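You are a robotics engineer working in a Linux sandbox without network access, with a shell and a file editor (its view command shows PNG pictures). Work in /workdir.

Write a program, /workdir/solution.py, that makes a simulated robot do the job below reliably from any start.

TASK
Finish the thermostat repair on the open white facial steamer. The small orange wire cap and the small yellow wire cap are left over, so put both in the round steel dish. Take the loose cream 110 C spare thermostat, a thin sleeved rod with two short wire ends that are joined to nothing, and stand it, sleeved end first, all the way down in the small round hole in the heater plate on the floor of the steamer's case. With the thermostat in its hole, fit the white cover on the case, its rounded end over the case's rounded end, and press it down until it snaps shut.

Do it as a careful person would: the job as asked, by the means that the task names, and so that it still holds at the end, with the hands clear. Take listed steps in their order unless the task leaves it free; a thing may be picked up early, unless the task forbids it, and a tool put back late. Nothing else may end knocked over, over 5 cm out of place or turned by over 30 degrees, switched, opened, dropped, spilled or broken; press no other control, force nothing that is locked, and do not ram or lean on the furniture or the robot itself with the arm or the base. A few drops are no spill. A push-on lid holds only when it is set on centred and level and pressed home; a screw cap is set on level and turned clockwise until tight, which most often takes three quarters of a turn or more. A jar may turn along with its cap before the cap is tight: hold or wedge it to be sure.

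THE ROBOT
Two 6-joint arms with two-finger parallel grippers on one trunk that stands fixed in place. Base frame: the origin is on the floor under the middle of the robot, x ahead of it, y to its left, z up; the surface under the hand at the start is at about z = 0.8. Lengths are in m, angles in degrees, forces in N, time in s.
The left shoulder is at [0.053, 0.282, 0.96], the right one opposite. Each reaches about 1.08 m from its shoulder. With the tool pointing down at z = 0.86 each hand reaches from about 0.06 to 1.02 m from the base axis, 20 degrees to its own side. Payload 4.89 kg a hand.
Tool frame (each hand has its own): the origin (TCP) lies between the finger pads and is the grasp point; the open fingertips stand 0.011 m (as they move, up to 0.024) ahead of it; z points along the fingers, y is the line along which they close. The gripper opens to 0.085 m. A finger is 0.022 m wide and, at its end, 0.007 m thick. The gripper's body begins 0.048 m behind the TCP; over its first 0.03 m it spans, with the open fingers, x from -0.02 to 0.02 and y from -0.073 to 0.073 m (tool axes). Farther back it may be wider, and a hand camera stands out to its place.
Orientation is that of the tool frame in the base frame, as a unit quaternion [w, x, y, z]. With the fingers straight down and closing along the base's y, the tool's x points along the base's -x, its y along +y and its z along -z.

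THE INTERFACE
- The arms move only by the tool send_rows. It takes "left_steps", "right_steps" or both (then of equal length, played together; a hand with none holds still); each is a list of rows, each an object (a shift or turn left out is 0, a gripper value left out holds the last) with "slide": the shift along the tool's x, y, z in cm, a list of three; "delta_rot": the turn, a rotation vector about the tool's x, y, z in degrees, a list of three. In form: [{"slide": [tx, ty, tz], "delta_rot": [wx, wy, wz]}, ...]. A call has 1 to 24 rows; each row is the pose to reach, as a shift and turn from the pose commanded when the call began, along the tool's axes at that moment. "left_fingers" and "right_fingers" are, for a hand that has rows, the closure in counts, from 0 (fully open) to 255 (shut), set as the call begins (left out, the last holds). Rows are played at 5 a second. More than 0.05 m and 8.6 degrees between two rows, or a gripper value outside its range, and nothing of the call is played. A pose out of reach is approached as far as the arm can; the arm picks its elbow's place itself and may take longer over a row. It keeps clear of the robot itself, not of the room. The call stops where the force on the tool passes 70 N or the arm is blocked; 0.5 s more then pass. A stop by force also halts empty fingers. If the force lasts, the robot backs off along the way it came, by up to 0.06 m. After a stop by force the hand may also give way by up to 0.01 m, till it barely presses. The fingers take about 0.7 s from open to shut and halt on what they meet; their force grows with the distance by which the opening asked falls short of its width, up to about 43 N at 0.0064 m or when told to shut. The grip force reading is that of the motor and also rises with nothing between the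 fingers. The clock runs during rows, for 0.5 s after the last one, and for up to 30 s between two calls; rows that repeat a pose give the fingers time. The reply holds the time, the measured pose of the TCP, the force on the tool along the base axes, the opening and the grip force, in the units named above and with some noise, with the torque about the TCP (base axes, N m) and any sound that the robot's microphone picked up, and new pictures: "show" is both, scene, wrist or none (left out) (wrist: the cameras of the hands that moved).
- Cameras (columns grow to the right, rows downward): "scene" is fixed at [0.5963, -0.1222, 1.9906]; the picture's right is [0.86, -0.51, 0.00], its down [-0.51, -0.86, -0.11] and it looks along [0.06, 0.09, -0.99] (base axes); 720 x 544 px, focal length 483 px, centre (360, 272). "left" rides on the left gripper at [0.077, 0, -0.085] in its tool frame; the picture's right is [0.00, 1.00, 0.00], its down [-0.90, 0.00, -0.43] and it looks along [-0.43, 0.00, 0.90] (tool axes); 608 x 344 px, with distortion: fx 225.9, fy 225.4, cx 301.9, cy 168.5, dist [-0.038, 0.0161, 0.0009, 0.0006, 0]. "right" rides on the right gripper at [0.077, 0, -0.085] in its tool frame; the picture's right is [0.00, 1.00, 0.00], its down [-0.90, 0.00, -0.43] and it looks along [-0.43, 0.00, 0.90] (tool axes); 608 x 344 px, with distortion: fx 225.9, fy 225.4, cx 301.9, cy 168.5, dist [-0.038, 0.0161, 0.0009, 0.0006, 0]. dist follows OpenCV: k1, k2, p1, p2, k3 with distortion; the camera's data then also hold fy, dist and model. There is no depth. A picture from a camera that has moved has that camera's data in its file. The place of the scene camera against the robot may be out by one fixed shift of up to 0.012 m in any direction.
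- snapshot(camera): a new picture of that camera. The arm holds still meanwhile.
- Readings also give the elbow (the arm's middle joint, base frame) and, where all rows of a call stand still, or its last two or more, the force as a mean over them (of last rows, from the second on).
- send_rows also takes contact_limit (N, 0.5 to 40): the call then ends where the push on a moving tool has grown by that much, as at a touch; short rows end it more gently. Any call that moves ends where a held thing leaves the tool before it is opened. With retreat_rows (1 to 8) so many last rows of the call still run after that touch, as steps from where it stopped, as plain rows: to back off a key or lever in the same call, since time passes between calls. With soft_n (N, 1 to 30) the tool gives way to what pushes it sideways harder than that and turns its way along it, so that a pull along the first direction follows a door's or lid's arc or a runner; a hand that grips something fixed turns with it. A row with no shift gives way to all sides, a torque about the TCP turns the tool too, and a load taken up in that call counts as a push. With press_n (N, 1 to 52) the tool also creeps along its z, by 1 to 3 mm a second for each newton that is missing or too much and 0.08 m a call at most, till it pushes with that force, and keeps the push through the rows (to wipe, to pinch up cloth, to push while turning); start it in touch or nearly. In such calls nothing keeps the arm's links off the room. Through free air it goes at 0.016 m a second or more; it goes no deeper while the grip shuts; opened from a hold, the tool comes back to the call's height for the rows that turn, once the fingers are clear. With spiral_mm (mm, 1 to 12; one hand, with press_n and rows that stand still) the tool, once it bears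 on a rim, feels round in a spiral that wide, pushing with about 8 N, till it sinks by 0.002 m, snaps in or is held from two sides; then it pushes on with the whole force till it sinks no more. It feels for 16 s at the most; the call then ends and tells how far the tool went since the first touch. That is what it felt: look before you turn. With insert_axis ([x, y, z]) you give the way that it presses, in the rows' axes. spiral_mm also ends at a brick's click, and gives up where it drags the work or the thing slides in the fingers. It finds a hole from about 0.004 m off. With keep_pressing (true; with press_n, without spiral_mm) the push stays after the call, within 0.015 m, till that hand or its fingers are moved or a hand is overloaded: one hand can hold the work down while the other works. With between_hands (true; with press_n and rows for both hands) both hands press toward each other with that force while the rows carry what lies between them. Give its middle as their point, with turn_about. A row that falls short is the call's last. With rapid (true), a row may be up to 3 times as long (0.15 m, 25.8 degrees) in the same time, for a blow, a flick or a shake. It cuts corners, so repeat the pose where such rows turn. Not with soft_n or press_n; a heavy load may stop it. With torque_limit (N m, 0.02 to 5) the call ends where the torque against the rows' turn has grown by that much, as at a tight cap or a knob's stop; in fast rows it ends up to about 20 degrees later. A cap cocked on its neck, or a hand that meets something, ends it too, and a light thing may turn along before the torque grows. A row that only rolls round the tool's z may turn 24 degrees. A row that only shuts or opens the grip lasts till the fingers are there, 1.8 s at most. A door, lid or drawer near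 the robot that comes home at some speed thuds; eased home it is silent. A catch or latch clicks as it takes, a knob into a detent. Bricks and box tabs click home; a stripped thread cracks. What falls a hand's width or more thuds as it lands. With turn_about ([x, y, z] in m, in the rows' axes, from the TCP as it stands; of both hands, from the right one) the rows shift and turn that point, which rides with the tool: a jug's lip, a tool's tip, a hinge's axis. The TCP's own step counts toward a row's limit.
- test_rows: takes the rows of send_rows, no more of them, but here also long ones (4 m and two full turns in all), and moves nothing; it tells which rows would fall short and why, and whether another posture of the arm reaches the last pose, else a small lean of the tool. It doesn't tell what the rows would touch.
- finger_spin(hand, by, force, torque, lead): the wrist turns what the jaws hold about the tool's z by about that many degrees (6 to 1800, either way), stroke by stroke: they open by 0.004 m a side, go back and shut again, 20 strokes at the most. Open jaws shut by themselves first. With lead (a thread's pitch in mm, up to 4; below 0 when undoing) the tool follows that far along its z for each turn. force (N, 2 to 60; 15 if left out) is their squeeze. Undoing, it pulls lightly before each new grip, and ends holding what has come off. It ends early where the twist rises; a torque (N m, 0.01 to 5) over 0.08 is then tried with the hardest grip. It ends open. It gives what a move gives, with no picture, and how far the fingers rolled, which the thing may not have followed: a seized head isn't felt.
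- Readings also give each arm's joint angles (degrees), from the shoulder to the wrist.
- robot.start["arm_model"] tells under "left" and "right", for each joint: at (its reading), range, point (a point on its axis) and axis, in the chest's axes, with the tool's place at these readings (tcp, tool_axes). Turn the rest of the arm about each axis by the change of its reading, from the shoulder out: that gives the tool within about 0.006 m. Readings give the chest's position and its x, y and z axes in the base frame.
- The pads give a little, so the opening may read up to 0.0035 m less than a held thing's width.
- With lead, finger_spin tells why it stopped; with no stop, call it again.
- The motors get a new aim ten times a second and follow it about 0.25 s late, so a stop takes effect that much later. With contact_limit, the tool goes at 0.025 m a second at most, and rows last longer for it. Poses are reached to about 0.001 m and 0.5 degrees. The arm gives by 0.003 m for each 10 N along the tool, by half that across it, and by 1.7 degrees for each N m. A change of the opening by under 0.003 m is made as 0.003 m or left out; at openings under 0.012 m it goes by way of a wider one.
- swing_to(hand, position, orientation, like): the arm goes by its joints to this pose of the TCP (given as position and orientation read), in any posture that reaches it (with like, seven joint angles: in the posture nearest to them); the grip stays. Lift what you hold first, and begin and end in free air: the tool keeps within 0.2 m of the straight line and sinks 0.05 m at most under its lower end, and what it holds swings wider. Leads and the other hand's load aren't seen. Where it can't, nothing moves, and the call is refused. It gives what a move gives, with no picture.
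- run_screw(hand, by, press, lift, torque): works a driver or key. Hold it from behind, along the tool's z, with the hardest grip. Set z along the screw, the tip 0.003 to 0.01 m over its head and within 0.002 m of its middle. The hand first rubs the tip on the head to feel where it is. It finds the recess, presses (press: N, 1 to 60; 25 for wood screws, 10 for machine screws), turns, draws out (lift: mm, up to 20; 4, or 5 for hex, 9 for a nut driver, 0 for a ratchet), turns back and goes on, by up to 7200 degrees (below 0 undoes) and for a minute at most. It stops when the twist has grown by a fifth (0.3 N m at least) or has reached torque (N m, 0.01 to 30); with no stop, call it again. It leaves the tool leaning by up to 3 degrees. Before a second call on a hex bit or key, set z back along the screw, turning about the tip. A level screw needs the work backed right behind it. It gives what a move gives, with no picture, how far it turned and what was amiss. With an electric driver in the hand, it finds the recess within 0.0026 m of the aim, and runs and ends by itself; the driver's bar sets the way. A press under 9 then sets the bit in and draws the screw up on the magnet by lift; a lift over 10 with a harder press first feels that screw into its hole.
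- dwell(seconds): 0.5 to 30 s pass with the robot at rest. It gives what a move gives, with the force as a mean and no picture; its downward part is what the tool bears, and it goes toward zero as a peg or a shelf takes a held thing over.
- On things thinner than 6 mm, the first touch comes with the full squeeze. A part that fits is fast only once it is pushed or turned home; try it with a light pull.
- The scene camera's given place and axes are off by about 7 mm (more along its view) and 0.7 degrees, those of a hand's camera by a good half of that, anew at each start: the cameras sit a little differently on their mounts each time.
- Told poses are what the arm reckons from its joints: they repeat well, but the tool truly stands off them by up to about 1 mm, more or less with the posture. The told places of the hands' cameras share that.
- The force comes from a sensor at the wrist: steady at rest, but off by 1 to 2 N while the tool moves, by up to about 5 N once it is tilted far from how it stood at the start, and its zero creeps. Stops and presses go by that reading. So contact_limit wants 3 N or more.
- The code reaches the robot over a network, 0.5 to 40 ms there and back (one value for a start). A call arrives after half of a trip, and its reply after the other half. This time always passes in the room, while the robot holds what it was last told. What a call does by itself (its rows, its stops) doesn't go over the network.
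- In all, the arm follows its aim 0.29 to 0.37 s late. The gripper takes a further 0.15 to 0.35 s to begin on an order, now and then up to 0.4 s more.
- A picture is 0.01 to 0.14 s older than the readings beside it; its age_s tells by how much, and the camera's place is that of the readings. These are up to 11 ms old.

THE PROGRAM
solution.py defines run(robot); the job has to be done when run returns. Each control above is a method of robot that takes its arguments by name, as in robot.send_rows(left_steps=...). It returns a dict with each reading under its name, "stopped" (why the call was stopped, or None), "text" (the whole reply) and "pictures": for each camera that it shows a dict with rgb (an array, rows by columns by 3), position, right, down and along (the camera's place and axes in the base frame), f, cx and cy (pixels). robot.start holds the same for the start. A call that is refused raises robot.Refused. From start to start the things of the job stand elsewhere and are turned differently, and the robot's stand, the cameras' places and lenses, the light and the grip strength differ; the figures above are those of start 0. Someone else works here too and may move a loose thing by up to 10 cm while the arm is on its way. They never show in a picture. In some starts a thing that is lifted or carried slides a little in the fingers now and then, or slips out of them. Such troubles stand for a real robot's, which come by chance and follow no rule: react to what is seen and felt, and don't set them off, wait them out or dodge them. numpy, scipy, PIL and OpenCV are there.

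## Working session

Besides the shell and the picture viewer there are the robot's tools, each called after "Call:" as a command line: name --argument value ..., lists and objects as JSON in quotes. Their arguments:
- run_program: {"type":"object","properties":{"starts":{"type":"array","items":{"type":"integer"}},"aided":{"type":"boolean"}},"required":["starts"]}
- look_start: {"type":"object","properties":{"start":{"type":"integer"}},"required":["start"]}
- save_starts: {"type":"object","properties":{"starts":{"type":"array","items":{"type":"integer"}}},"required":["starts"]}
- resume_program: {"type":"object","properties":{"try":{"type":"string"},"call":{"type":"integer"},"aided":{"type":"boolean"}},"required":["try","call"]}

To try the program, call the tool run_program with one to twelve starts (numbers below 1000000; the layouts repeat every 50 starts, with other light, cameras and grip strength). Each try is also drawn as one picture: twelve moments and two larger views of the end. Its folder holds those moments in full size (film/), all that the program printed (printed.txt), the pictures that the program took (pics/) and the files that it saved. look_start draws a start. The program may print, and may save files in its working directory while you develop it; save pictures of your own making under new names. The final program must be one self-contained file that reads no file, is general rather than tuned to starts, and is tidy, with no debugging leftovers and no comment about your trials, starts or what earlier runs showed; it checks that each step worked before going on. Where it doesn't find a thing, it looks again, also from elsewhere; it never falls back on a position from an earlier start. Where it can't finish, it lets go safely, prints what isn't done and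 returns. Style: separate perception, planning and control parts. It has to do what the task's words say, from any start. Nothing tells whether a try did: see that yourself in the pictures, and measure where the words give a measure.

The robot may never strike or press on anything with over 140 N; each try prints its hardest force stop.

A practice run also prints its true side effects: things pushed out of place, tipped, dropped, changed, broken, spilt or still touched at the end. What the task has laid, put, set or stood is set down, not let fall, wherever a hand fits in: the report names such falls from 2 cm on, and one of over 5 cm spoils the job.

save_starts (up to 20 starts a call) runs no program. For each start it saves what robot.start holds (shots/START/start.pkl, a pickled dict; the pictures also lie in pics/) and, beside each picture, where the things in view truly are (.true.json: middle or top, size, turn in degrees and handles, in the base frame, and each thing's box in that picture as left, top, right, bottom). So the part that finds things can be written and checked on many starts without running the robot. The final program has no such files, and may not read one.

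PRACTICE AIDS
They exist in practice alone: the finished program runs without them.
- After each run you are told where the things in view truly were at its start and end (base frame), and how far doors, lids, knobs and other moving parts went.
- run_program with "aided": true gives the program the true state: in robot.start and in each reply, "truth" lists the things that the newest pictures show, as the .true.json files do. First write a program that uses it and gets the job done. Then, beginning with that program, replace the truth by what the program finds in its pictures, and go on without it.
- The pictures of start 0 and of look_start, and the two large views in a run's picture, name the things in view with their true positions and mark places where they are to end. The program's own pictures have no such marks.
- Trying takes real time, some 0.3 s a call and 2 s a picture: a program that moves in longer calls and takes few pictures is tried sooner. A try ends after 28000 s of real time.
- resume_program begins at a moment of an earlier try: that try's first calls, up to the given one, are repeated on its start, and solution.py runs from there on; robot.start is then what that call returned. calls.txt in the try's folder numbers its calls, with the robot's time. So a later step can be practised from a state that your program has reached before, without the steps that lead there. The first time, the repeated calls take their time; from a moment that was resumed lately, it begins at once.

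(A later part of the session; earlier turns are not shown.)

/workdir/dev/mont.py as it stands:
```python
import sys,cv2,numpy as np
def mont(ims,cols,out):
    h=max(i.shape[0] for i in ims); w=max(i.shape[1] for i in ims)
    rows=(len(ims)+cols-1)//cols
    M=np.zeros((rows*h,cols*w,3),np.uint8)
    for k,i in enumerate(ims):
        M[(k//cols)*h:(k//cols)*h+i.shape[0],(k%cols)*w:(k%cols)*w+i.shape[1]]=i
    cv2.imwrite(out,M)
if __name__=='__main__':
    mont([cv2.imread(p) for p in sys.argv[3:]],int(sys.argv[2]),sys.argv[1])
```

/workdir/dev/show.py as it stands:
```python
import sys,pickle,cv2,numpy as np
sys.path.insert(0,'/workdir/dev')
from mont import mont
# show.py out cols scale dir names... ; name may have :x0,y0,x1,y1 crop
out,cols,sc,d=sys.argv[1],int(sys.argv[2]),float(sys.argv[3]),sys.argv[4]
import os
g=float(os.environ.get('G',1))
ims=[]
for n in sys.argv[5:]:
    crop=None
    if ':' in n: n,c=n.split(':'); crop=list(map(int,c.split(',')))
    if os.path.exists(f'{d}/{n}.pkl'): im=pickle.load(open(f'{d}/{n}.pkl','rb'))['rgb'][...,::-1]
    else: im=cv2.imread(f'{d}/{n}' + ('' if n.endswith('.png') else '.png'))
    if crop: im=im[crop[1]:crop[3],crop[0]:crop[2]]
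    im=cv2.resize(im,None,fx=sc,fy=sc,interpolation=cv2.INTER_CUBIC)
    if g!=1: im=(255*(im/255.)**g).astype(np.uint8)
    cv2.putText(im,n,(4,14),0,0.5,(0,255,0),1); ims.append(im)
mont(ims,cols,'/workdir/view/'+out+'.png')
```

```bash
cd /workdir && for s in 4 48; do echo == $s; grep -v ' off ' runs/021_start$s/printed.txt | cut -c1-170 | head -48; done; grep -B7 -A3 '^\[295' runs/021_start4/printed.txt | cut -c1-200; ls runs/021_start4/film | tr '\n' ' '; G=0.8 python3 dev/show.py a 3 0.8 runs/021_start4 p37 p38 p39 p40 p42 p44
```

```text
== 4
[35 p9] rough [0.646, 0.094, 0.945] h88.00 0.5214
Done: find the open steamer.
[89 p24] found dish [0.3408, 0.1304, 0.842] h-0.21
[95 p25] close dish [0.3406, 0.1304, 0.842] h0.65
[95 p25] area 0.0000
[95 p25] found wire cap [0.9015, 0.3763, 0.81] h172.40
[103 p26] close wire cap [0.9018, 0.3768, 0.807] h168.44
[111 p26] bench [0.9014, 0.3775, 0.8283] h168.52
[114 p26] gripped [0.9013, 0.3773, 0.8293] h168.52 0.0096
[124 p27] close dish [0.3411, 0.1305, 0.842] h-0.45
[124 p27] area 0.0000
[130 p27] down [0.3487, 0.145, 0.8386] h153.76 0.0096
[131 p28] found wire cap [0.9015, 0.3763, 0.81] h172.40
[140 p29] close wire cap [0.8944, 0.4174, 0.807] h-174.05
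[149 p29] bench [0.8938, 0.4173, 0.8283] h-173.93
[151 p29] gripped [0.8939, 0.4172, 0.8296] h-173.93 0.0096
[161 p30] close dish [0.341, 0.1305, 0.842] h0.24
[161 p30] area 0.8667
[167 p30] down [0.3334, 0.1145, 0.8391] h153.76 0.0096
[170 p32] close dish [0.3408, 0.1304, 0.842] h-0.42
[170 p32] area 1.8296
Done: put both wire caps in the dish.
[176 p32] found thermostat [0.3913, -0.0504, 0.8039] h-179.87
[185 p33] close thermostat [0.3924, -0.0507, 0.807] h-179.90
[185 p33] sleeve [0.3948, -0.0503, 0.8035] h0.10
[192 p33] bench [0.3852, -0.0507, 0.8243] h-179.66
[194 p33] gripped [0.385, -0.0507, 0.825] h179.89 0.0068
[210 p33] wires [0.406, -0.1227, 0.9559] h179.79 0.0012
[214 p34] rod [0.0041, 0.0, 0.051] h-90.05 0.8686 [0. 0. 0.]
[225 p35] close steamer [0.6449, 0.0932, 0.945] h90.01
[235 p35] depth [0.6776, 0.11, 0.9064] h-169.09 0.0186 [0. 0. 0.]
[236 p35] bottom 0.0286
[245 p36] close steamer [0.6447, 0.0936, 0.945] h89.95
[245 p36] plain 0.1881
Done: stand the spare thermostat in the hole.
[251 p36] found cover [0.853, -0.3263, 0.809] h98.01
[259 p37] close steamer [0.6458, 0.0934, 0.945] h90.12
[265 p38] close cover [0.8535, -0.3262, 0.809] h98.01
[276 p38] bench [0.8364, -0.2031, 0.8247] h98.27
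[280 p38] gripped [0.8373, -0.2114, 0.825] h98.27 0.0100
Trouble: the right hand fell short of its goal.
Trouble: the right hand fell short of its goal.
[299 p38]    ! right stopped in row 2 (right hand): the force on the tool passed its limit at 86 N (the readings are from after the stop); the commanded pose is now the m
Trouble: the right hand was stopped: stopped in row 2 (right hand): the force on the tool passed its limit at 86 N (the readings are from after the stop); the commanded p
[302 p38]    ! right stopped in row 5 (right hand): the held thing left the tool; the commanded pose is now the measured one None [0.8166, -0.211, 0.9564] h97.86 0.0000
Trouble: the cover slipped out of the right hand.
[310 p38] found cover [0.853, -0.3263, 0.809] h98.01
[319 p39] close steamer [0.6615, 0.1063, 0.945] h76.17
== 48
[35 p9] rough [0.69, -0.054, 0.945] h88.00 0.4756
Trouble: the left hand fell short of its goal.
[82 p20] rough [0.694, -0.058, 0.945] h88.00 0.4815
Done: find the open steamer.
[135 p34] found dish [0.4247, 0.2284, 0.842] h-0.04
[143 p35] close dish [0.4246, 0.2287, 0.842] h-0.11
[143 p35] area 0.0000
[143 p35] found wire cap [0.9494, 0.2244, 0.8108] h170.70
[149 p36] close wire cap [0.9536, 0.2251, 0.807] h168.48
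[158 p36] bench [0.951, 0.225, 0.8314] h168.76
[160 p36] gripped [0.9511, 0.2249, 0.8327] h168.17 0.0096
[168 p37] close dish [0.4244, 0.2286, 0.842] h0.23
[168 p37] area 0.0000
[174 p37] down [0.4276, 0.2452, 0.8421] h171.51 0.0096
[175 p38] found wire cap [0.9494, 0.2244, 0.8108] h170.70
[184 p39] close wire cap [0.9454, 0.2659, 0.807] h-174.18
[193 p39] bench [0.9454, 0.2656, 0.8298] h-173.93
[195 p39] gripped [0.9453, 0.2659, 0.8309] h-173.93 0.0096
[203 p40] close dish [0.4245, 0.2286, 0.842] h-0.43
[203 p40] area 0.9556
[209 p40] down [0.4225, 0.2107, 0.84] h171.28 0.0096
[213 p42] close dish [0.4244, 0.2286, 0.842] h-0.49
[213 p42] area 1.8528
Done: put both wire caps in the dish.
[219 p42] found thermostat [0.4417, -0.2006, 0.805] h179.89
[227 p43] close thermostat [0.4432, -0.2006, 0.807] h-179.91
[227 p43] sleeve [0.4424, -0.2002, 0.8035] h0.09
[234 p43] bench [0.4322, -0.1998, 0.8232] h-179.66
[237 p43] gripped [0.4322, -0.1998, 0.8246] h-179.66 0.0067
[252 p43] wires [0.4068, -0.1233, 0.9578] h-179.81 0.0011
[256 p44] rod [0.0073, 0.0, 0.0498] h93.19 0.8626 [0. 0. 0.]
[271 p45] close steamer [0.6953, -0.0583, 0.945] h89.81
[281 p45] depth [0.7307, -0.0405, 0.8925] h-169.22 0.0313 [0. 0. 0.]
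[282 p45] bottom 0.0313
[291 p46] close steamer [0.6953, -0.0584, 0.945] h89.86
[291 p46] plain 0.2365
Done: stand the spare thermostat in the hole.
Trouble: the left hand fell short of its goal.
Trouble: the left hand fell short of its goal.
Trouble: the left hand fell short of its goal.
[306 p46] found cover [0.9017, -0.478, 0.809] h98.19
[315 p47] close steamer [0.6946, -0.0566, 0.945] h89.97
[322 p48] close cover [0.9012, -0.4753, 0.809] h97.96
[332 p48] bench [0.8838, -0.352, 0.8236] h98.44
[335 p48] gripped [0.885, -0.3601, 0.8237] h98.44 0.0100
[345 p48] carried [([0.692, -0.057, 1.04], -90.0, 2, [1.021, 1.06])]
[354 p48] laid [0.693, 0.0641, 0.965] h89.03 [0.0002 0.0003 0.003 ] 0.0555
[361 p49] dark 0.0000
[276 p38] bench [0.8364, -0.2031, 0.8247] h98.27
[280 p38] gripped [0.8373, -0.2114, 0.825] h98.27 0.0100
[288 p38]    off right [-2.8 -3.3 -3. ] [0.6408, 0.2105, 1.049] h89.51 [38.6, 65.3, 0.0, 1.7, 67.1, 90.7, 129.0] [2.8, -5.6, -2.4] 19 (None,) {}
[289 p38]    off right [-2.8 -3.1 -2.9] [0.6408, 0.2107, 1.0491] h89.67 [38.6, 65.3, 0.0, 1.7, 67.1, 90.7, 128.9] [2.7, -5.6, -2.4] 2 (None,) {}
[290 p38]    off right [-3.  -2.9 -2.8] [0.6406, 0.2109, 1.0492] h89.59 [38.6, 65.7, 0.0, 0.9, 66.7, 90.7, 128.9] [2.4, -6.7, -3.1] 2 (None,) {}
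Trouble: the right hand fell short of its goal.
[294 p38]    off right [ 5.5 -0.8 10.7] [0.7863, -0.2123, 1.0599] h98.27 [5.9, 35.5, 0.0, 55.4, 92.2, 90.4, 87.6] [8.5, -3.6, 17.4] 19 (None,) {}
[295 p38]    off right [ 2.8 -1.7 10.7] [0.7836, -0.2132, 1.0599] h97.86 [5.9, 35.2, 0.0, 55.9, 92.2, 90.7, 88.0] [17.9, -8.6, 34.6] 2 (None,) {}
[296 p38]    off right [ 3.  -2.5  9.6] [0.7838, -0.214, 1.0588] h98.43 [5.8, 35.5, 0.0, 55.5, 91.6, 90.4, 87.4] [26.4, -13.5, 51.3] 2 (None,) {}
Trouble: the right hand fell short of its goal.
[299 p38]    ! right stopped in row 2 (right hand): the force on the tool passed its limit at 86 N (the readings are from after the stop); the commanded pose is now the measured one None [0.7836, -0.2
00_0s.png 01_20s.png 02_47s.png 03_71s.png 04_89s.png 05_114s.png 06_139s.png 07_175s.png 08_207s.png 09_250s.png 10_310s.png 11_351s.png 
```

View /workdir/view/a.png

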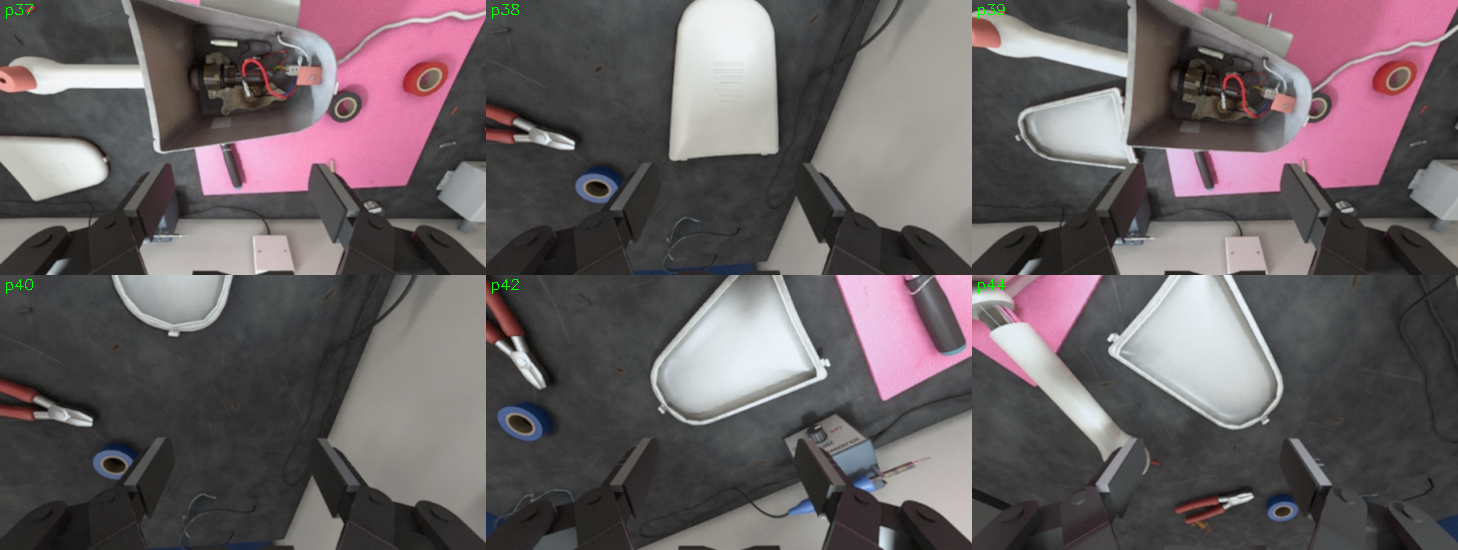

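```bash
cd /workdir && wc -l src/*.py && cat build.sh && cat src/0_head.py src/1_shapes.py && cat dev/trace.py
```

```text
  114 src/0_head.py
   84 src/1_shapes.py
  120 src/2a_camera.py
  105 src/2b_outline.py
  139 src/2c_small.py
   67 src/2d_things.py
  231 src/3_planning.py
  177 src/4_control.py
  334 src/5_job.py
 1371 total
#!/bin/sh
cd /workdir; cat src/*.py > dev/sol.py; cat dev/sol.py dev/trace.py $1 > solution.py
"""Finish the thermostat repair on the facial steamer.

The wire caps go into the steel dish, the spare thermostat into the heater hole, and the
cover onto the case.  Parts: geometry, the known shapes, perception, planning, control, job.
Lengths are in metres and angles in degrees, in the robot's base frame.
"""
import itertools
from dataclasses import dataclass, replace

import cv2
import numpy as np
from scipy.optimize import least_squares
from scipy.spatial.transform import Rotation


class Trouble(Exception):
    """A step did not work out; the message says what was seen or felt."""


# ---------------------------------------------------------------------------------------
# Geometry
# ---------------------------------------------------------------------------------------

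UP = np.array([0.0, 0.0, 1.0])
FINGERS_DOWN = np.diag([-1.0, 1.0, -1.0])


def unit(vector):
    return vector / np.linalg.norm(vector, axis=-1, keepdims=True)


def wrap(angle):
    return (angle + 180.0) % 360.0 - 180.0


def bearing(vector):
    return np.degrees(np.arctan2(vector[1], vector[0]))


def direction(heading):
    return np.array([np.cos(np.radians(heading)), np.sin(np.radians(heading)), 0.0])


def rotation(vector):
    return Rotation.from_rotvec(vector, degrees=True).as_matrix()


def rotation_vector(matrix):
    return Rotation.from_matrix(matrix).as_rotvec(degrees=True)


def swing(start, end):
    """The rotation vector of the shortest turn from one direction to another."""
    axis = np.cross(start, end)
    sine = np.linalg.norm(axis)
    return axis * np.degrees(np.arctan2(sine, start @ end)) / max(sine, 1e-12)


def downward(heading, lean=0.0, toward=None):
    """Tool axes with the fingers down and the camera facing `heading`.

    The fingers are then leaned to point toward `toward`, which is the heading if left out.
    """
    toward = heading if toward is None else toward
    return rotation(lean * direction(toward - 90)) @ rotation(heading * UP) @ FINGERS_DOWN


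def robust_fit(misses, start, spread, noise):
    """The values, expected within `spread` of zero, for which most misses are within noise."""
    def residuals(values):
        miss = misses(values) / noise
        return np.append(np.sign(miss) * np.sqrt(np.log1p(miss ** 2)), values / spread)

    return least_squares(residuals, start, x_scale=spread).x


@dataclass(frozen=True)
class Pose:
    """A frame: its origin and its axes as the columns of a matrix."""
    origin: np.ndarray
    axes: np.ndarray

    @staticmethod
    def level(origin, heading):
        return Pose(np.asarray(origin, float), rotation(heading * UP))

    @staticmethod
    def placing(local, point, axes):
        """The frame with these axes that has its point `local` at `point`."""
        return Pose(point - axes @ np.asarray(local, float), axes)

    @property
    def heading(self):
        return bearing(self.axes[:, 0])

    def world(self, local):
        return self.origin + np.asarray(local, float) @ self.axes.T

    def local(self, point):
        return (np.asarray(point, float) - self.origin) @ self.axes

    def shifted(self, shift):
        return Pose(self.origin + shift, self.axes)

    def at_height(self, z):
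        return self.shifted((z - self.origin[2]) * UP)

    def inverse(self):
        return Pose(-self.origin @ self.axes, self.axes.T)

    def __matmul__(self, other):
        return Pose(self.world(other.origin), self.axes @ other.axes)


# ---------------------------------------------------------------------------------------
# The shapes of the things
# ---------------------------------------------------------------------------------------

@dataclass(frozen=True, eq=False)
class Shape:
    """A level outline with its outward normals, and the wall above it as (scale, height)."""
    points: np.ndarray
    normals: np.ndarray
    wall: np.ndarray

    @staticmethod
    def from_edges(edges, wall=((1.0, 0.0),), spacing=0.004):
        """Builds it of polygonal lines on the side y > 0, from +x to -x, and their mirror."""
        points, normals = [], []
        for start, end in (pair for edge in edges for pair in itertools.pairwise(np.array(edge))):
            count = max(1, round(np.linalg.norm(end - start) / spacing))
            along = unit(end - start)
            points += [[*(start + (end - start) * (k + 0.5) / count), 0] for k in range(count)]
            normals += [[along[1], -along[0], 0]] * count
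        mirrored = [np.vstack([half, np.multiply(half, [1, -1, 1])]) for half in (points, normals)]
        return Shape(*mirrored, np.array(wall))

    @staticmethod
    def circle(radius):
        return Shape.from_edges([[radius * direction(a)[:2] for a in range(0, 181, 5)]])

    def silhouette(self, eye):
        """For each point of the outline, the point of its wall that stands out farthest."""
        scale, height = self.wall.T
        levels = self.points[:, None] * scale[:, None] + UP * height[:, None]
        outward = np.sum((levels - eye) * self.normals[:, None], axis=2) / (eye[2] - height)
        return levels[np.arange(len(levels)), np.argmax(outward, axis=1)]


@dataclass(frozen=True)
class Rod:
    """A small cylinder with the ranges of its hue, saturation and brightness."""
    name: str
    length: float
    width: float
    hue: tuple
    saturation: tuple
    brightness: float


BENCH_Z = 0.80

# The frames of the case and the cover have x toward the rounded nose.  The case's is in the
# plane of its rim, the cover's in that of its lower edge, just over the other when it is on.
RIM = Shape.from_edges((
    ((0.1066, 0.0089), (0.1056, 0.0160), (0.1037, 0.0257), (0.0997, 0.0344), (0.0942, 0.0426),
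     (0.0872, 0.0490), (0.0798, 0.0533), (0.0729, 0.0567), (0.0201, 0.0668), (-0.1019, 0.0889)),
    ((-0.1135, 0.0560), (-0.1125, 0.0400), (-0.1117, 0.0200), (-0.1117, 0.0))))
RIM_Z = 0.945
COVER = Shape.from_edges((
    ((0.1085, 0.0083), (0.1076, 0.0153), (0.1056, 0.0256), (0.1024, 0.0334), (0.0976, 0.0412),
     (0.0921, 0.0477), (0.0852, 0.0521), (0.0754, 0.0574), (0.0245, 0.0678), (-0.0976, 0.0893)),
    ((-0.1097, 0.0570), (-0.1088, 0.0410), (-0.1082, 0.0200), (-0.1083, 0.0))),
    wall=((1.0, 0.0), (0.993, 0.008), (0.943, 0.016), (0.85, 0.020)))
COVER_FEET = 0.009          # below its lower edge
COVER_TOP = 0.0215
SEAT = Pose.level([0.0, 0.0, 0.002], 0)

DISH_RADIUS = 0.075
DISH = Shape.circle(DISH_RADIUS)
DISH_RIM_Z = 0.842
DISH_FLOOR_Z = 0.814

CAP = Rod("wire cap", 0.030, 0.009,                     # orange or yellow
          hue=(18, 65), saturation=(0.5, 1), brightness=0.35)
THERMOSTAT = Rod("spare thermostat", 0.034, 0.007,      # the size is that of its sleeve
                 hue=(30, 85), saturation=(0, 0.36), brightness=0.55)
THERMOSTAT_TIP = 0.006                                  # the bare metal beyond the sleeve

HOLE = np.array([0.0166, -0.028, -0.094])       # its mouth, in the case's frame
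HOLE_RADIUS = 0.005
HOLE_DEPTH = 0.032


# Boxes round the case with its controls and round the nozzle, in the case's frame.
STEAMER = np.array([[[-0.115, -0.115, -0.2], [0.112, 0.115, 0.0]],
                    [[-0.350, -0.035, -0.2], [-0.110, 0.035, -0.02]]])

import pickle as _pk, time as _tm
np.set_printoptions(precision=4, suppress=True, linewidth=200)
_R={}
def note(tag,*a):
    out=[]
    for x in a:
        if isinstance(x,Pose): out.append(f"{x.origin.round(4).tolist()} h{x.heading:.2f}")
        elif isinstance(x,(float,np.floating)): out.append(f"{x:.4f}")
        else: out.append(str(x))
    print(f"[{_R.get('rd',{}).get('clock',0):.0f} p{_R.get('n',0)-1}]",tag,*out,flush=True)
_look=Hand.look; _init=Hand.__init__; _play0=Hand._play
def _init2(s,robot,name,rd): _init(s,robot,name,rd); _R['rd']=rd
def _look2(s):
    v=_look(s); n=_R.get('n',0); _R['n']=n+1
    _pk.dump(dict(rgb=v.rgb,free=v.free,camera=(v.camera.origin,v.camera.axes),lens=v.lens,dist=v.distortion,hand=s.name,tool=(s.pose.origin,s.pose.axes),width=s.opening,mount=s.mount,gains=s.gains,truth=s.readings.get('truth')),open(f'p{n}.pkl','wb'))
    return v
def _play2(s,*a,**k):
    a0=s.aim
    try: return _play0(s,*a,**k)
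    finally:
        r=s.readings
        if (r.get('stopped') and not (k.get('contact_limit') and 'as much as was asked' in r['stopped'])) or r.get('heard'): note('   !',s.name,r.get('stopped'),r.get('heard'),s.pose,s.opening)
        e=s.pose.origin-a[0][-1].origin
        if r.get('stopped'):
            d=unit(a[0][-1].origin-a0.origin+1e-9); e=e-d*(e@d)
        if np.linalg.norm(e)>0.0015 and not k.get('press_n'): note('   off',s.name,(e*1e3).round(1),s.pose,r[s.name+'_joint angles'],r[s.name+'_ft_force'],len(a[0]),a[1:],k)
        r.pop('heard',None)
Hand.look=_look2; Hand.__init__=_init2; Hand._play=_play2
def _can2(s,waypoints):
    poses = s.arm.path([s.aim, *waypoints], step=0.25, turn=45)
    try: reply = s.robot.test_rows(**{s.name + "_steps": s._rows(poses)})
    except s.robot.Refused as e: note('refused',e); return False
    bad=[k for k in reply if 'fall short' in k]
    if bad and _R.get('why'): note('short',s.name,len(poses),waypoints[-1],reply[bad[0]])
    return not bad
def truth(robot,name,cam='scene'):
    r=robot.snapshot(camera=cam)
    return [(t.get('centre'),t.get('yaw'),t.get('tilt'),t.get('foot_top_z')) for t in r.get('truth') or [] if name in t['name']]
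ERR=Pose.level([0,0,0],0)
```

```bash
cd /workdir && cat src/3_planning.py src/4_control.py
```

```text
# ---------------------------------------------------------------------------------------
# Planning: arms and routes
# ---------------------------------------------------------------------------------------

# Places in the tool frame.
CAMERA = np.array([0.077, 0.0, -0.085])
SIGHT = np.array([-0.21, 0.0, 0.98])        # the line of sight that the fingers leave most free
FINGERTIPS = 0.024                          # ahead of the TCP, when the fingers are nearly shut
WRIST = np.array([0.0, 0.0, -0.30])
HAND = np.array([[x, side * y, z] for side in (-1, 1) for x, y, z in (
    (0.0, 0.02, FINGERTIPS), (0.0, 0.05, 0.01), (0.0, 0.073, -0.05), (0.10, 0.03, -0.07))])

FULL_OPENING = 0.085
LOW_TRAVEL_Z = 0.89
LAMP_Z = 1.20       # behind the steamer a lamp hangs over the bench, down to about this height


def finger_counts(opening):
    return int(round(np.interp(opening, [0, 0.0059, 0.0149, 0.0285, FULL_OPENING],
                               [255, 235, 210, 170, 0])))


@dataclass(frozen=True)
class Arm:
    """What is needed of an arm's build to keep its wrist within its range."""
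    base: np.ndarray
    wrist_offset: float

    @staticmethod
    def from_model(model, chest):
        base = np.array(model["point"][0], float)
        offset = (np.array(model["tcp"]) - base) @ np.array(model["axis"][1])
        return Arm(base + chest, -np.sign(base[1]) * abs(offset))

    @property
    def side(self):
        return np.sign(self.base[1])

    @property
    def parking(self):
        return Pose(np.array([0.36, 0.56 * self.side, 1.15]), downward(0))

    def plane(self, point):
        """The heading of the arm's plane when its hand is at the point."""
        reach = (point - self.base)[:2]
        sine = np.clip(self.wrist_offset / np.linalg.norm(reach), -1, 1)
        return bearing(reach) - np.degrees(np.arcsin(sine))

    def _lean_and_heading(self, pose):
        lean = swing(-UP, pose.axes[:, 2])
        heading = bearing((rotation(lean).T @ pose.axes @ FINGERS_DOWN)[:, 0])
        plane = self.plane(pose.origin)
        return lean, plane + wrap(heading - plane)

    def line(self, start, end, step, turn=7.0):
        """Poses along a straight line, turning the way that the wrist's range allows."""
        (lean0, heading0), (lean1, heading1) = map(self._lean_and_heading, (start, end))
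        angle = np.hypot(np.linalg.norm(lean1 - lean0), heading1 - heading0)
        count = int(np.ceil(max(np.linalg.norm(end.origin - start.origin) / step, angle / turn, 1)))
        return [Pose(start.origin + t * (end.origin - start.origin),
                     rotation(lean0 + t * (lean1 - lean0))
                     @ downward(heading0 + t * (heading1 - heading0)))
                for t in np.arange(1, count + 1) / count]

    def path(self, waypoints, step, turn=7.0):
        return [pose for start, end in itertools.pairwise(waypoints)
                for pose in self.line(start, end, step, turn)]

    def postures(self, point, headings):
        """Tool axes for work at the point: upright first, then leaning to reach far or near."""
        plane = self.plane(point)
        outward = 1 if np.linalg.norm((point - self.base)[:2]) > 0.55 else -1
        return [downward(heading, outward * lean, plane)
                for lean in (0, 8, 16, 24, 32) for heading in headings]


@dataclass(frozen=True)
class Room:
    """What the hands keep clear of on their ways: the steamer, and the lamp behind it."""
    case: Pose

    def _under_lamp(self, pose):
        """How far the wrist reaches in behind the steamer, and how far above the lamp's height."""
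        wrist = pose.world(WRIST)
        return wrist[0] - (self.case.origin[0] + 0.135), wrist[2] - LAMP_Z

    def _hits_steamer(self, pose, body):
        points = self.case.local(pose.world(body))[:, None]
        return np.all((points > STEAMER[:, 0] - 0.02) & (points < STEAMER[:, 1] + 0.02), axis=2).any()

    def is_clear(self, pose, body):
        return not self._hits_steamer(pose, body) and min(self._under_lamp(pose)) < 0.03

    def _way_up(self, pose, z):
        """Waypoints up to the height, backing out from under the lamp where that is needed."""
        top = pose.at_height(z)
        behind, above = self._under_lamp(top)
        if min(behind, above) <= 0:
            return [pose, top]
        return [pose, pose.at_height(max(pose.origin[2], z - above)), top.shifted([-behind, 0, 0])]

    def routes(self, arm, start, goal, body):
        """Lists of waypoints to the goal: those round the steamer first, then one over it."""
        hang = -min((body @ pose.axes[2]).min() for pose in (start, goal))
        lowest = max(LOW_TRAVEL_Z, start.origin[2], goal.origin[2])
        for z in (lowest, max(lowest, RIM_Z + 0.03 + hang)):
            out, back = self._way_up(start, z), self._way_up(goal, z)
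            middle = arm.line(out[-1], back[-1], 0.01)
            nearest = min(middle, key=lambda pose: np.linalg.norm(pose.origin - self.case.origin))
            away = (nearest.origin - self.case.origin) * [1, 1, 0]
            detour = nearest.shifted(0.25 * direction(bearing(away)) - away)
            for between in ([], [detour]):
                waypoints = out + between + back[::-1]
                if not any(self._hits_steamer(pose, body) for pose in arm.path(waypoints[1:-1], 0.02)):
                    yield without_repeats(waypoints)[1:]


def without_repeats(poses):
    return poses[:1] + [b for a, b in itertools.pairwise(poses)
                        if not (np.allclose(a.origin, b.origin, atol=2e-4) and np.allclose(a.axes, b.axes))]


# ---------------------------------------------------------------------------------------
# Planning: where to look from and how to grip
# ---------------------------------------------------------------------------------------

def viewpoint(target, distance, axes):
    """The tool pose from which the hand's camera sees the target at that distance."""
    return Pose.placing(CAMERA + distance * SIGHT, target, axes)


def viewpoints(arm, target, distance, heading=None):
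    """Such poses in their order of preference."""
    heading = arm.plane(target) if heading is None else heading
    return [viewpoint(target, distance + farther, axes)
            for farther in (0.0, 0.08) for turn in (0, -45, 45, -90, 90)
            for axes in arm.postures(target, [heading + turn])]


def overview_poses(arm):
    """Poses from which the hand's camera sees its half of the bench."""
    return [Pose(np.array([x, y * arm.side, 1.16]), downward(heading * arm.side, lean))
            for x, y, heading, lean in ((0.40, 0.45, -40, -10), (0.42, 0.22, 0, 0),
                                        (0.42, 0.16, -85, -12), (0.60, 0.22, -30, 10),
                                        (0.62, 0.42, 0, 0))]


def ring_poses(arm, target):
    """Views of the target in many orientations, on which a camera can be calibrated."""
    plane = arm.plane(target)
    return [viewpoint(target, distance,
                      downward(plane + arm.side * heading, lean, plane + arm.side * toward))
            for heading, lean, toward, distance in (
                (-110, 0, 0, 0.26), (-110, 25, -110, 0.26), (-55, -12, -55, 0.24), (0, 25, 0, 0.26),
                (0, -12, 0, 0.22), (55, 15, -40, 0.26), (110, 25, 110, 0.26), (110, 0, 0, 0.24),
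                (160, 0, 0, 0.24))]


def cap_grasps(arm, cap):
    """Tool poses with the fingertips on either side of the cap."""
    plane = arm.plane(cap.origin)
    headings = sorted((cap.heading, cap.heading + 180), key=lambda h: abs(wrap(h - plane)))
    return [Pose.placing([0, 0, FINGERTIPS - CAP.width / 2], cap.origin, axes)
            for axes in arm.postures(cap.origin, headings)]


def dish_places(arm, dish, side):
    """Tool poses with the fingertips on the floor of the dish, to one side of its middle."""
    plane = arm.plane(dish.origin)
    spot = dish.at_height(DISH_FLOOR_Z).origin + side * 0.017 * direction(plane + 90)
    return [Pose.placing([0, 0, FINGERTIPS], spot, axes)
            for axes in arm.postures(spot, [plane, plane - 45, plane + 45])]


# The thermostat's frame in the hand that lifts it off the bench by its sleeve, and in the
# hand that then takes it over by its wires.
BY_SLEEVE = Pose(np.array([-0.010, 0.0, FINGERTIPS - 0.0032]), FINGERS_DOWN)
BY_WIRES = Pose(np.array([0.0065, 0.0, 0.049]), np.array([[0.0, 1, 0], [0, 0, -1], [-1, 0, 0]]))
TIP = np.array([-THERMOSTAT.length / 2 - THERMOSTAT_TIP, 0.0, 0.0])     # in its own frame


def handover_poses(giver, dish):
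    """The poses of giver and taker, leaning toward each other over a free part of the bench."""
    def room_from_dish(place):      # also behind the rod, as the giver's camera sees it
        return min(np.linalg.norm(place[:2] - [0, 0.08 * giver.side] - dish.origin[:2]), 0.18)

    place = max((np.array([0.40, y * giver.side, 0.93]) for y in (0.18, 0.26, 0.0)), key=room_from_dish)
    give = Pose(place, downward(-90 * giver.side, 45))
    take = Pose.placing(BY_WIRES.origin, give.world(BY_SLEEVE.origin), downward(0, 45, 90 * giver.side))
    return give, take


def lay_down_pose(arm, spot):
    """The tool pose in which a thermostat held by its wires lies as flat as it can at the spot."""
    return Pose.placing(BY_WIRES.world(TIP), spot, downward(90 * arm.side, -60))


def insertion_pose(case, rod):
    """The tool pose that has the rod, given in the tool frame, upright at the hole's mouth."""
    axes = downward(case.heading - 79)      # the hand fits between the wires this way round
    axes = rotation(swing(axes @ rod.axes[:, 0], UP)) @ axes
    return Pose.placing(rod.world(TIP), case.world(HOLE), axes)


def search_offsets():
    """Level shifts in rings round the aim, nearest first."""
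    return [radius * direction(360 * k / count)
            for radius, count in ((0.0, 1), (0.0025, 6), (0.005, 10)) for k in range(count)]


# The tool's frame in that of the cover, which is held by the catch at its nose, with the
# edges of the pads against its wall so that it cannot droop.
AT_CATCH = Pose(np.array([0.1184, 0.0, FINGERTIPS - COVER_FEET]), downward(180))


def beside_catch(cover):
    """The tool pose from which the open fingers slide in on either side of the catch."""
    return cover @ AT_CATCH.shifted([0.0055, 0, 0])


def cover_misfit(case, cover):
    """How far the cover's outline lies from its seat at most, seen from above."""
    return np.linalg.norm((cover.world(COVER.points) - case.world(COVER.points))[:, :2], axis=1).max()


def pressing_pose(case):
    """The tool pose with the shut fingertips on the middle of the seated cover."""
    middle = (case @ SEAT).world([-0.013, 0, COVER_TOP])
    return Pose.placing([0, 0, FINGERTIPS], middle, downward(case.heading - 90))


# ---------------------------------------------------------------------------------------
# Control
# ---------------------------------------------------------------------------------------

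ROWS_PER_CALL = 24


@dataclass(frozen=True)
class Load:
    """A held thing: its points in the tool frame, the range of its width, and a resting place."""
    name: str
    points: np.ndarray
    widths: tuple
    rest: Pose


class Hand:
    """One arm with its gripper and camera.  `aim` is the pose last commanded."""

    def __init__(self, robot, name, readings):
        self.robot, self.name, self.readings = robot, name, readings
        self.arm = Arm.from_model(robot.start["arm_model"][name], readings["chest position"])
        self.aim = self.pose
        self.mount, self.gains = np.zeros(6), np.ones(3)
        self.load = None
        self.heard_snap = False

    @property
    def pose(self):
        w, x, y, z = self.readings[self.name + "_orientation"]
        return Pose(np.array(self.readings[self.name + "_position"], float),
                    Rotation.from_quat([x, y, z, w]).as_matrix())

    @property
    def opening(self):
        return self.readings[self.name + "_gripper_width"]

    @property
    def body(self):
        return np.vstack([HAND, self.load.points]) if self.load else HAND

    def _rows(self, poses):
        return [{"slide": (100 * self.aim.local(pose.origin)).tolist(),
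                 "delta_rot": rotation_vector(self.aim.axes.T @ pose.axes).tolist()}
                for pose in poses]

    def _play(self, poses, opening=None, **options):
        """Plays the poses as rows, and gives the reply of the last call."""
        if opening is not None:
            options[self.name + "_fingers"] = finger_counts(opening)
        for first in range(0, len(poses), ROWS_PER_CALL):
            part = poses[first:first + ROWS_PER_CALL]
            try:
                reply = self.robot.send_rows(**{self.name + "_steps": self._rows(part)}, **options)
            except self.robot.Refused as refusal:
                raise Trouble(f"the {self.name} arm refused a move: {refusal}") from refusal
            self.readings.update(reply)
            self.heard_snap |= "snap" in str(reply.get("heard"))
            self.aim = self._reached(part) if reply["stopped"] else part[-1]
            self._check_load(reply)
            if reply["stopped"]:
                break
        return reply

    def _reached(self, poses):
        """Where the aim lies after a stop: on the way through the poses, nearest to the tool."""
        tool = self.pose
        return min(self.arm.path([self.aim, *poses], step=0.0003, turn=0.1),
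                   key=lambda pose: np.linalg.norm(pose.world(HAND) - tool.world(HAND)))

    def _check_load(self, reply):
        if self.load and self.opening < self.load.widths[0]:
            lost, self.load = self.load, None
            raise Trouble(f"the {lost.name} slipped out of the {self.name} hand")

    def can_follow(self, waypoints):
        poses = self.arm.path([self.aim, *waypoints], step=0.25, turn=45)
        try:
            reply = self.robot.test_rows(**{self.name + "_steps": self._rows(poses)})
        except self.robot.Refused:
            return False
        return not any("fall short" in key for key in reply)

    def move(self, goal, step=0.04, opening=None):
        """Goes straight to the pose through free air."""
        step = min(step, 0.025) if self.load else step
        for _ in range(3):
            reply = self._play(self.arm.line(self.aim, goal, step) + [goal], opening)
            if reply["stopped"]:
                self.aim = self.pose
                raise Trouble(f"the {self.name} hand was stopped: {reply['stopped']}")
            if np.linalg.norm(rotation_vector(self.pose.axes @ goal.axes.T)) > 1.0:
                self.aim = self.pose
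            elif np.linalg.norm(self.pose.origin - goal.origin) > 0.0013:
                self.aim = Pose(self.pose.origin, goal.axes)
            else:
                return
        raise Trouble(f"the {self.name} hand fell short of its goal")

    def settle(self, goal):
        """Goes to the pose; where the wrist sticks short of its heading, it comes at it anew."""
        for turn in (0.7, -0.7, 0.7, -0.7, 0.7):
            self.move(goal)
            if abs(wrap(self.pose.heading - goal.heading)) < 0.12:
                return
            self.move(Pose(goal.origin, rotation(turn * UP) @ goal.axes))
        self.move(goal)

    def travel(self, room, goals, above=0.0, opening=None):
        """Goes to the first of the goals that it can reach, or stops that far above it."""
        for goal in goals:
            hover = goal.shifted(above * UP)
            for route in room.routes(self.arm, self.aim, hover, self.body):
                if room.is_clear(hover, self.body) and self.can_follow([*route, goal]):
                    for waypoint in route:
                        self.move(waypoint, opening=opening)
                    return goal
        raise Trouble(f"the {self.name} hand has no way to its goal")

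    def park(self, room):
        """Goes out of the other hand's way.  Until the room is known, the hand is high above it."""
        goal = self.arm.parking
        if np.linalg.norm(self.aim.origin - goal.origin) > 0.01:
            routes = room.routes(self.arm, self.aim, goal, self.body) if room else ()
            for waypoint in next(iter(routes), [goal]):
                self.move(waypoint)

    def feel(self, shift, force=3.0):
        """Moves slowly by at most `shift`, and tells whether something was touched."""
        poses = self.arm.line(self.aim, self.aim.shifted(shift), step=0.004)
        return bool(self._play(poses, contact_limit=force)["stopped"])

    def nudge(self, shift):
        self.move(self.aim.shifted(shift), step=0.015)

    def press(self, force):
        self._play([self.aim] * 4, press_n=force)

    def grip(self, opening):
        """Sets the fingers, which lets go of any load, and gives the opening that they reach."""
        self.load = None
        self._play([self.aim], opening)
        return self.opening

    def take(self, load, squeeze=0.0):
        """Shuts the fingers, and checks by their opening that they hold the thing."""
        before = self.opening
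        if not load.widths[0] < self.grip(squeeze) < load.widths[1]:
            self.grip(before)
            raise Trouble(f"the {self.name} hand did not get hold of the {load.name}")
        self.load = load

    def let_go(self):
        self.grip(self.opening + 0.012)

    def look(self):
        reply = self.robot.snapshot(camera=self.name)
        self.readings.update(reply)
        view = View.from_picture(reply["pictures"][self.name], self.opening)
        return view.corrected(self.mount, self.gains)

    def look_from(self, poses):
        """Views from those of the poses, all high over the bench, that the arm can reach."""
        views = []
        for pose in poses:
            if self.can_follow([pose]):
                self.move(pose, opening=FULL_OPENING)
                views.append(self.look())
        return views

    def calibrate(self, views):
        """Calibrates the camera on its first views, and gives them corrected."""
        mount, gains = calibrate_mount(views), calibrate_colours(views)
        self.mount, self.gains = self.mount + mount, self.gains * gains
        return [view.corrected(mount, gains) for view in views]
```

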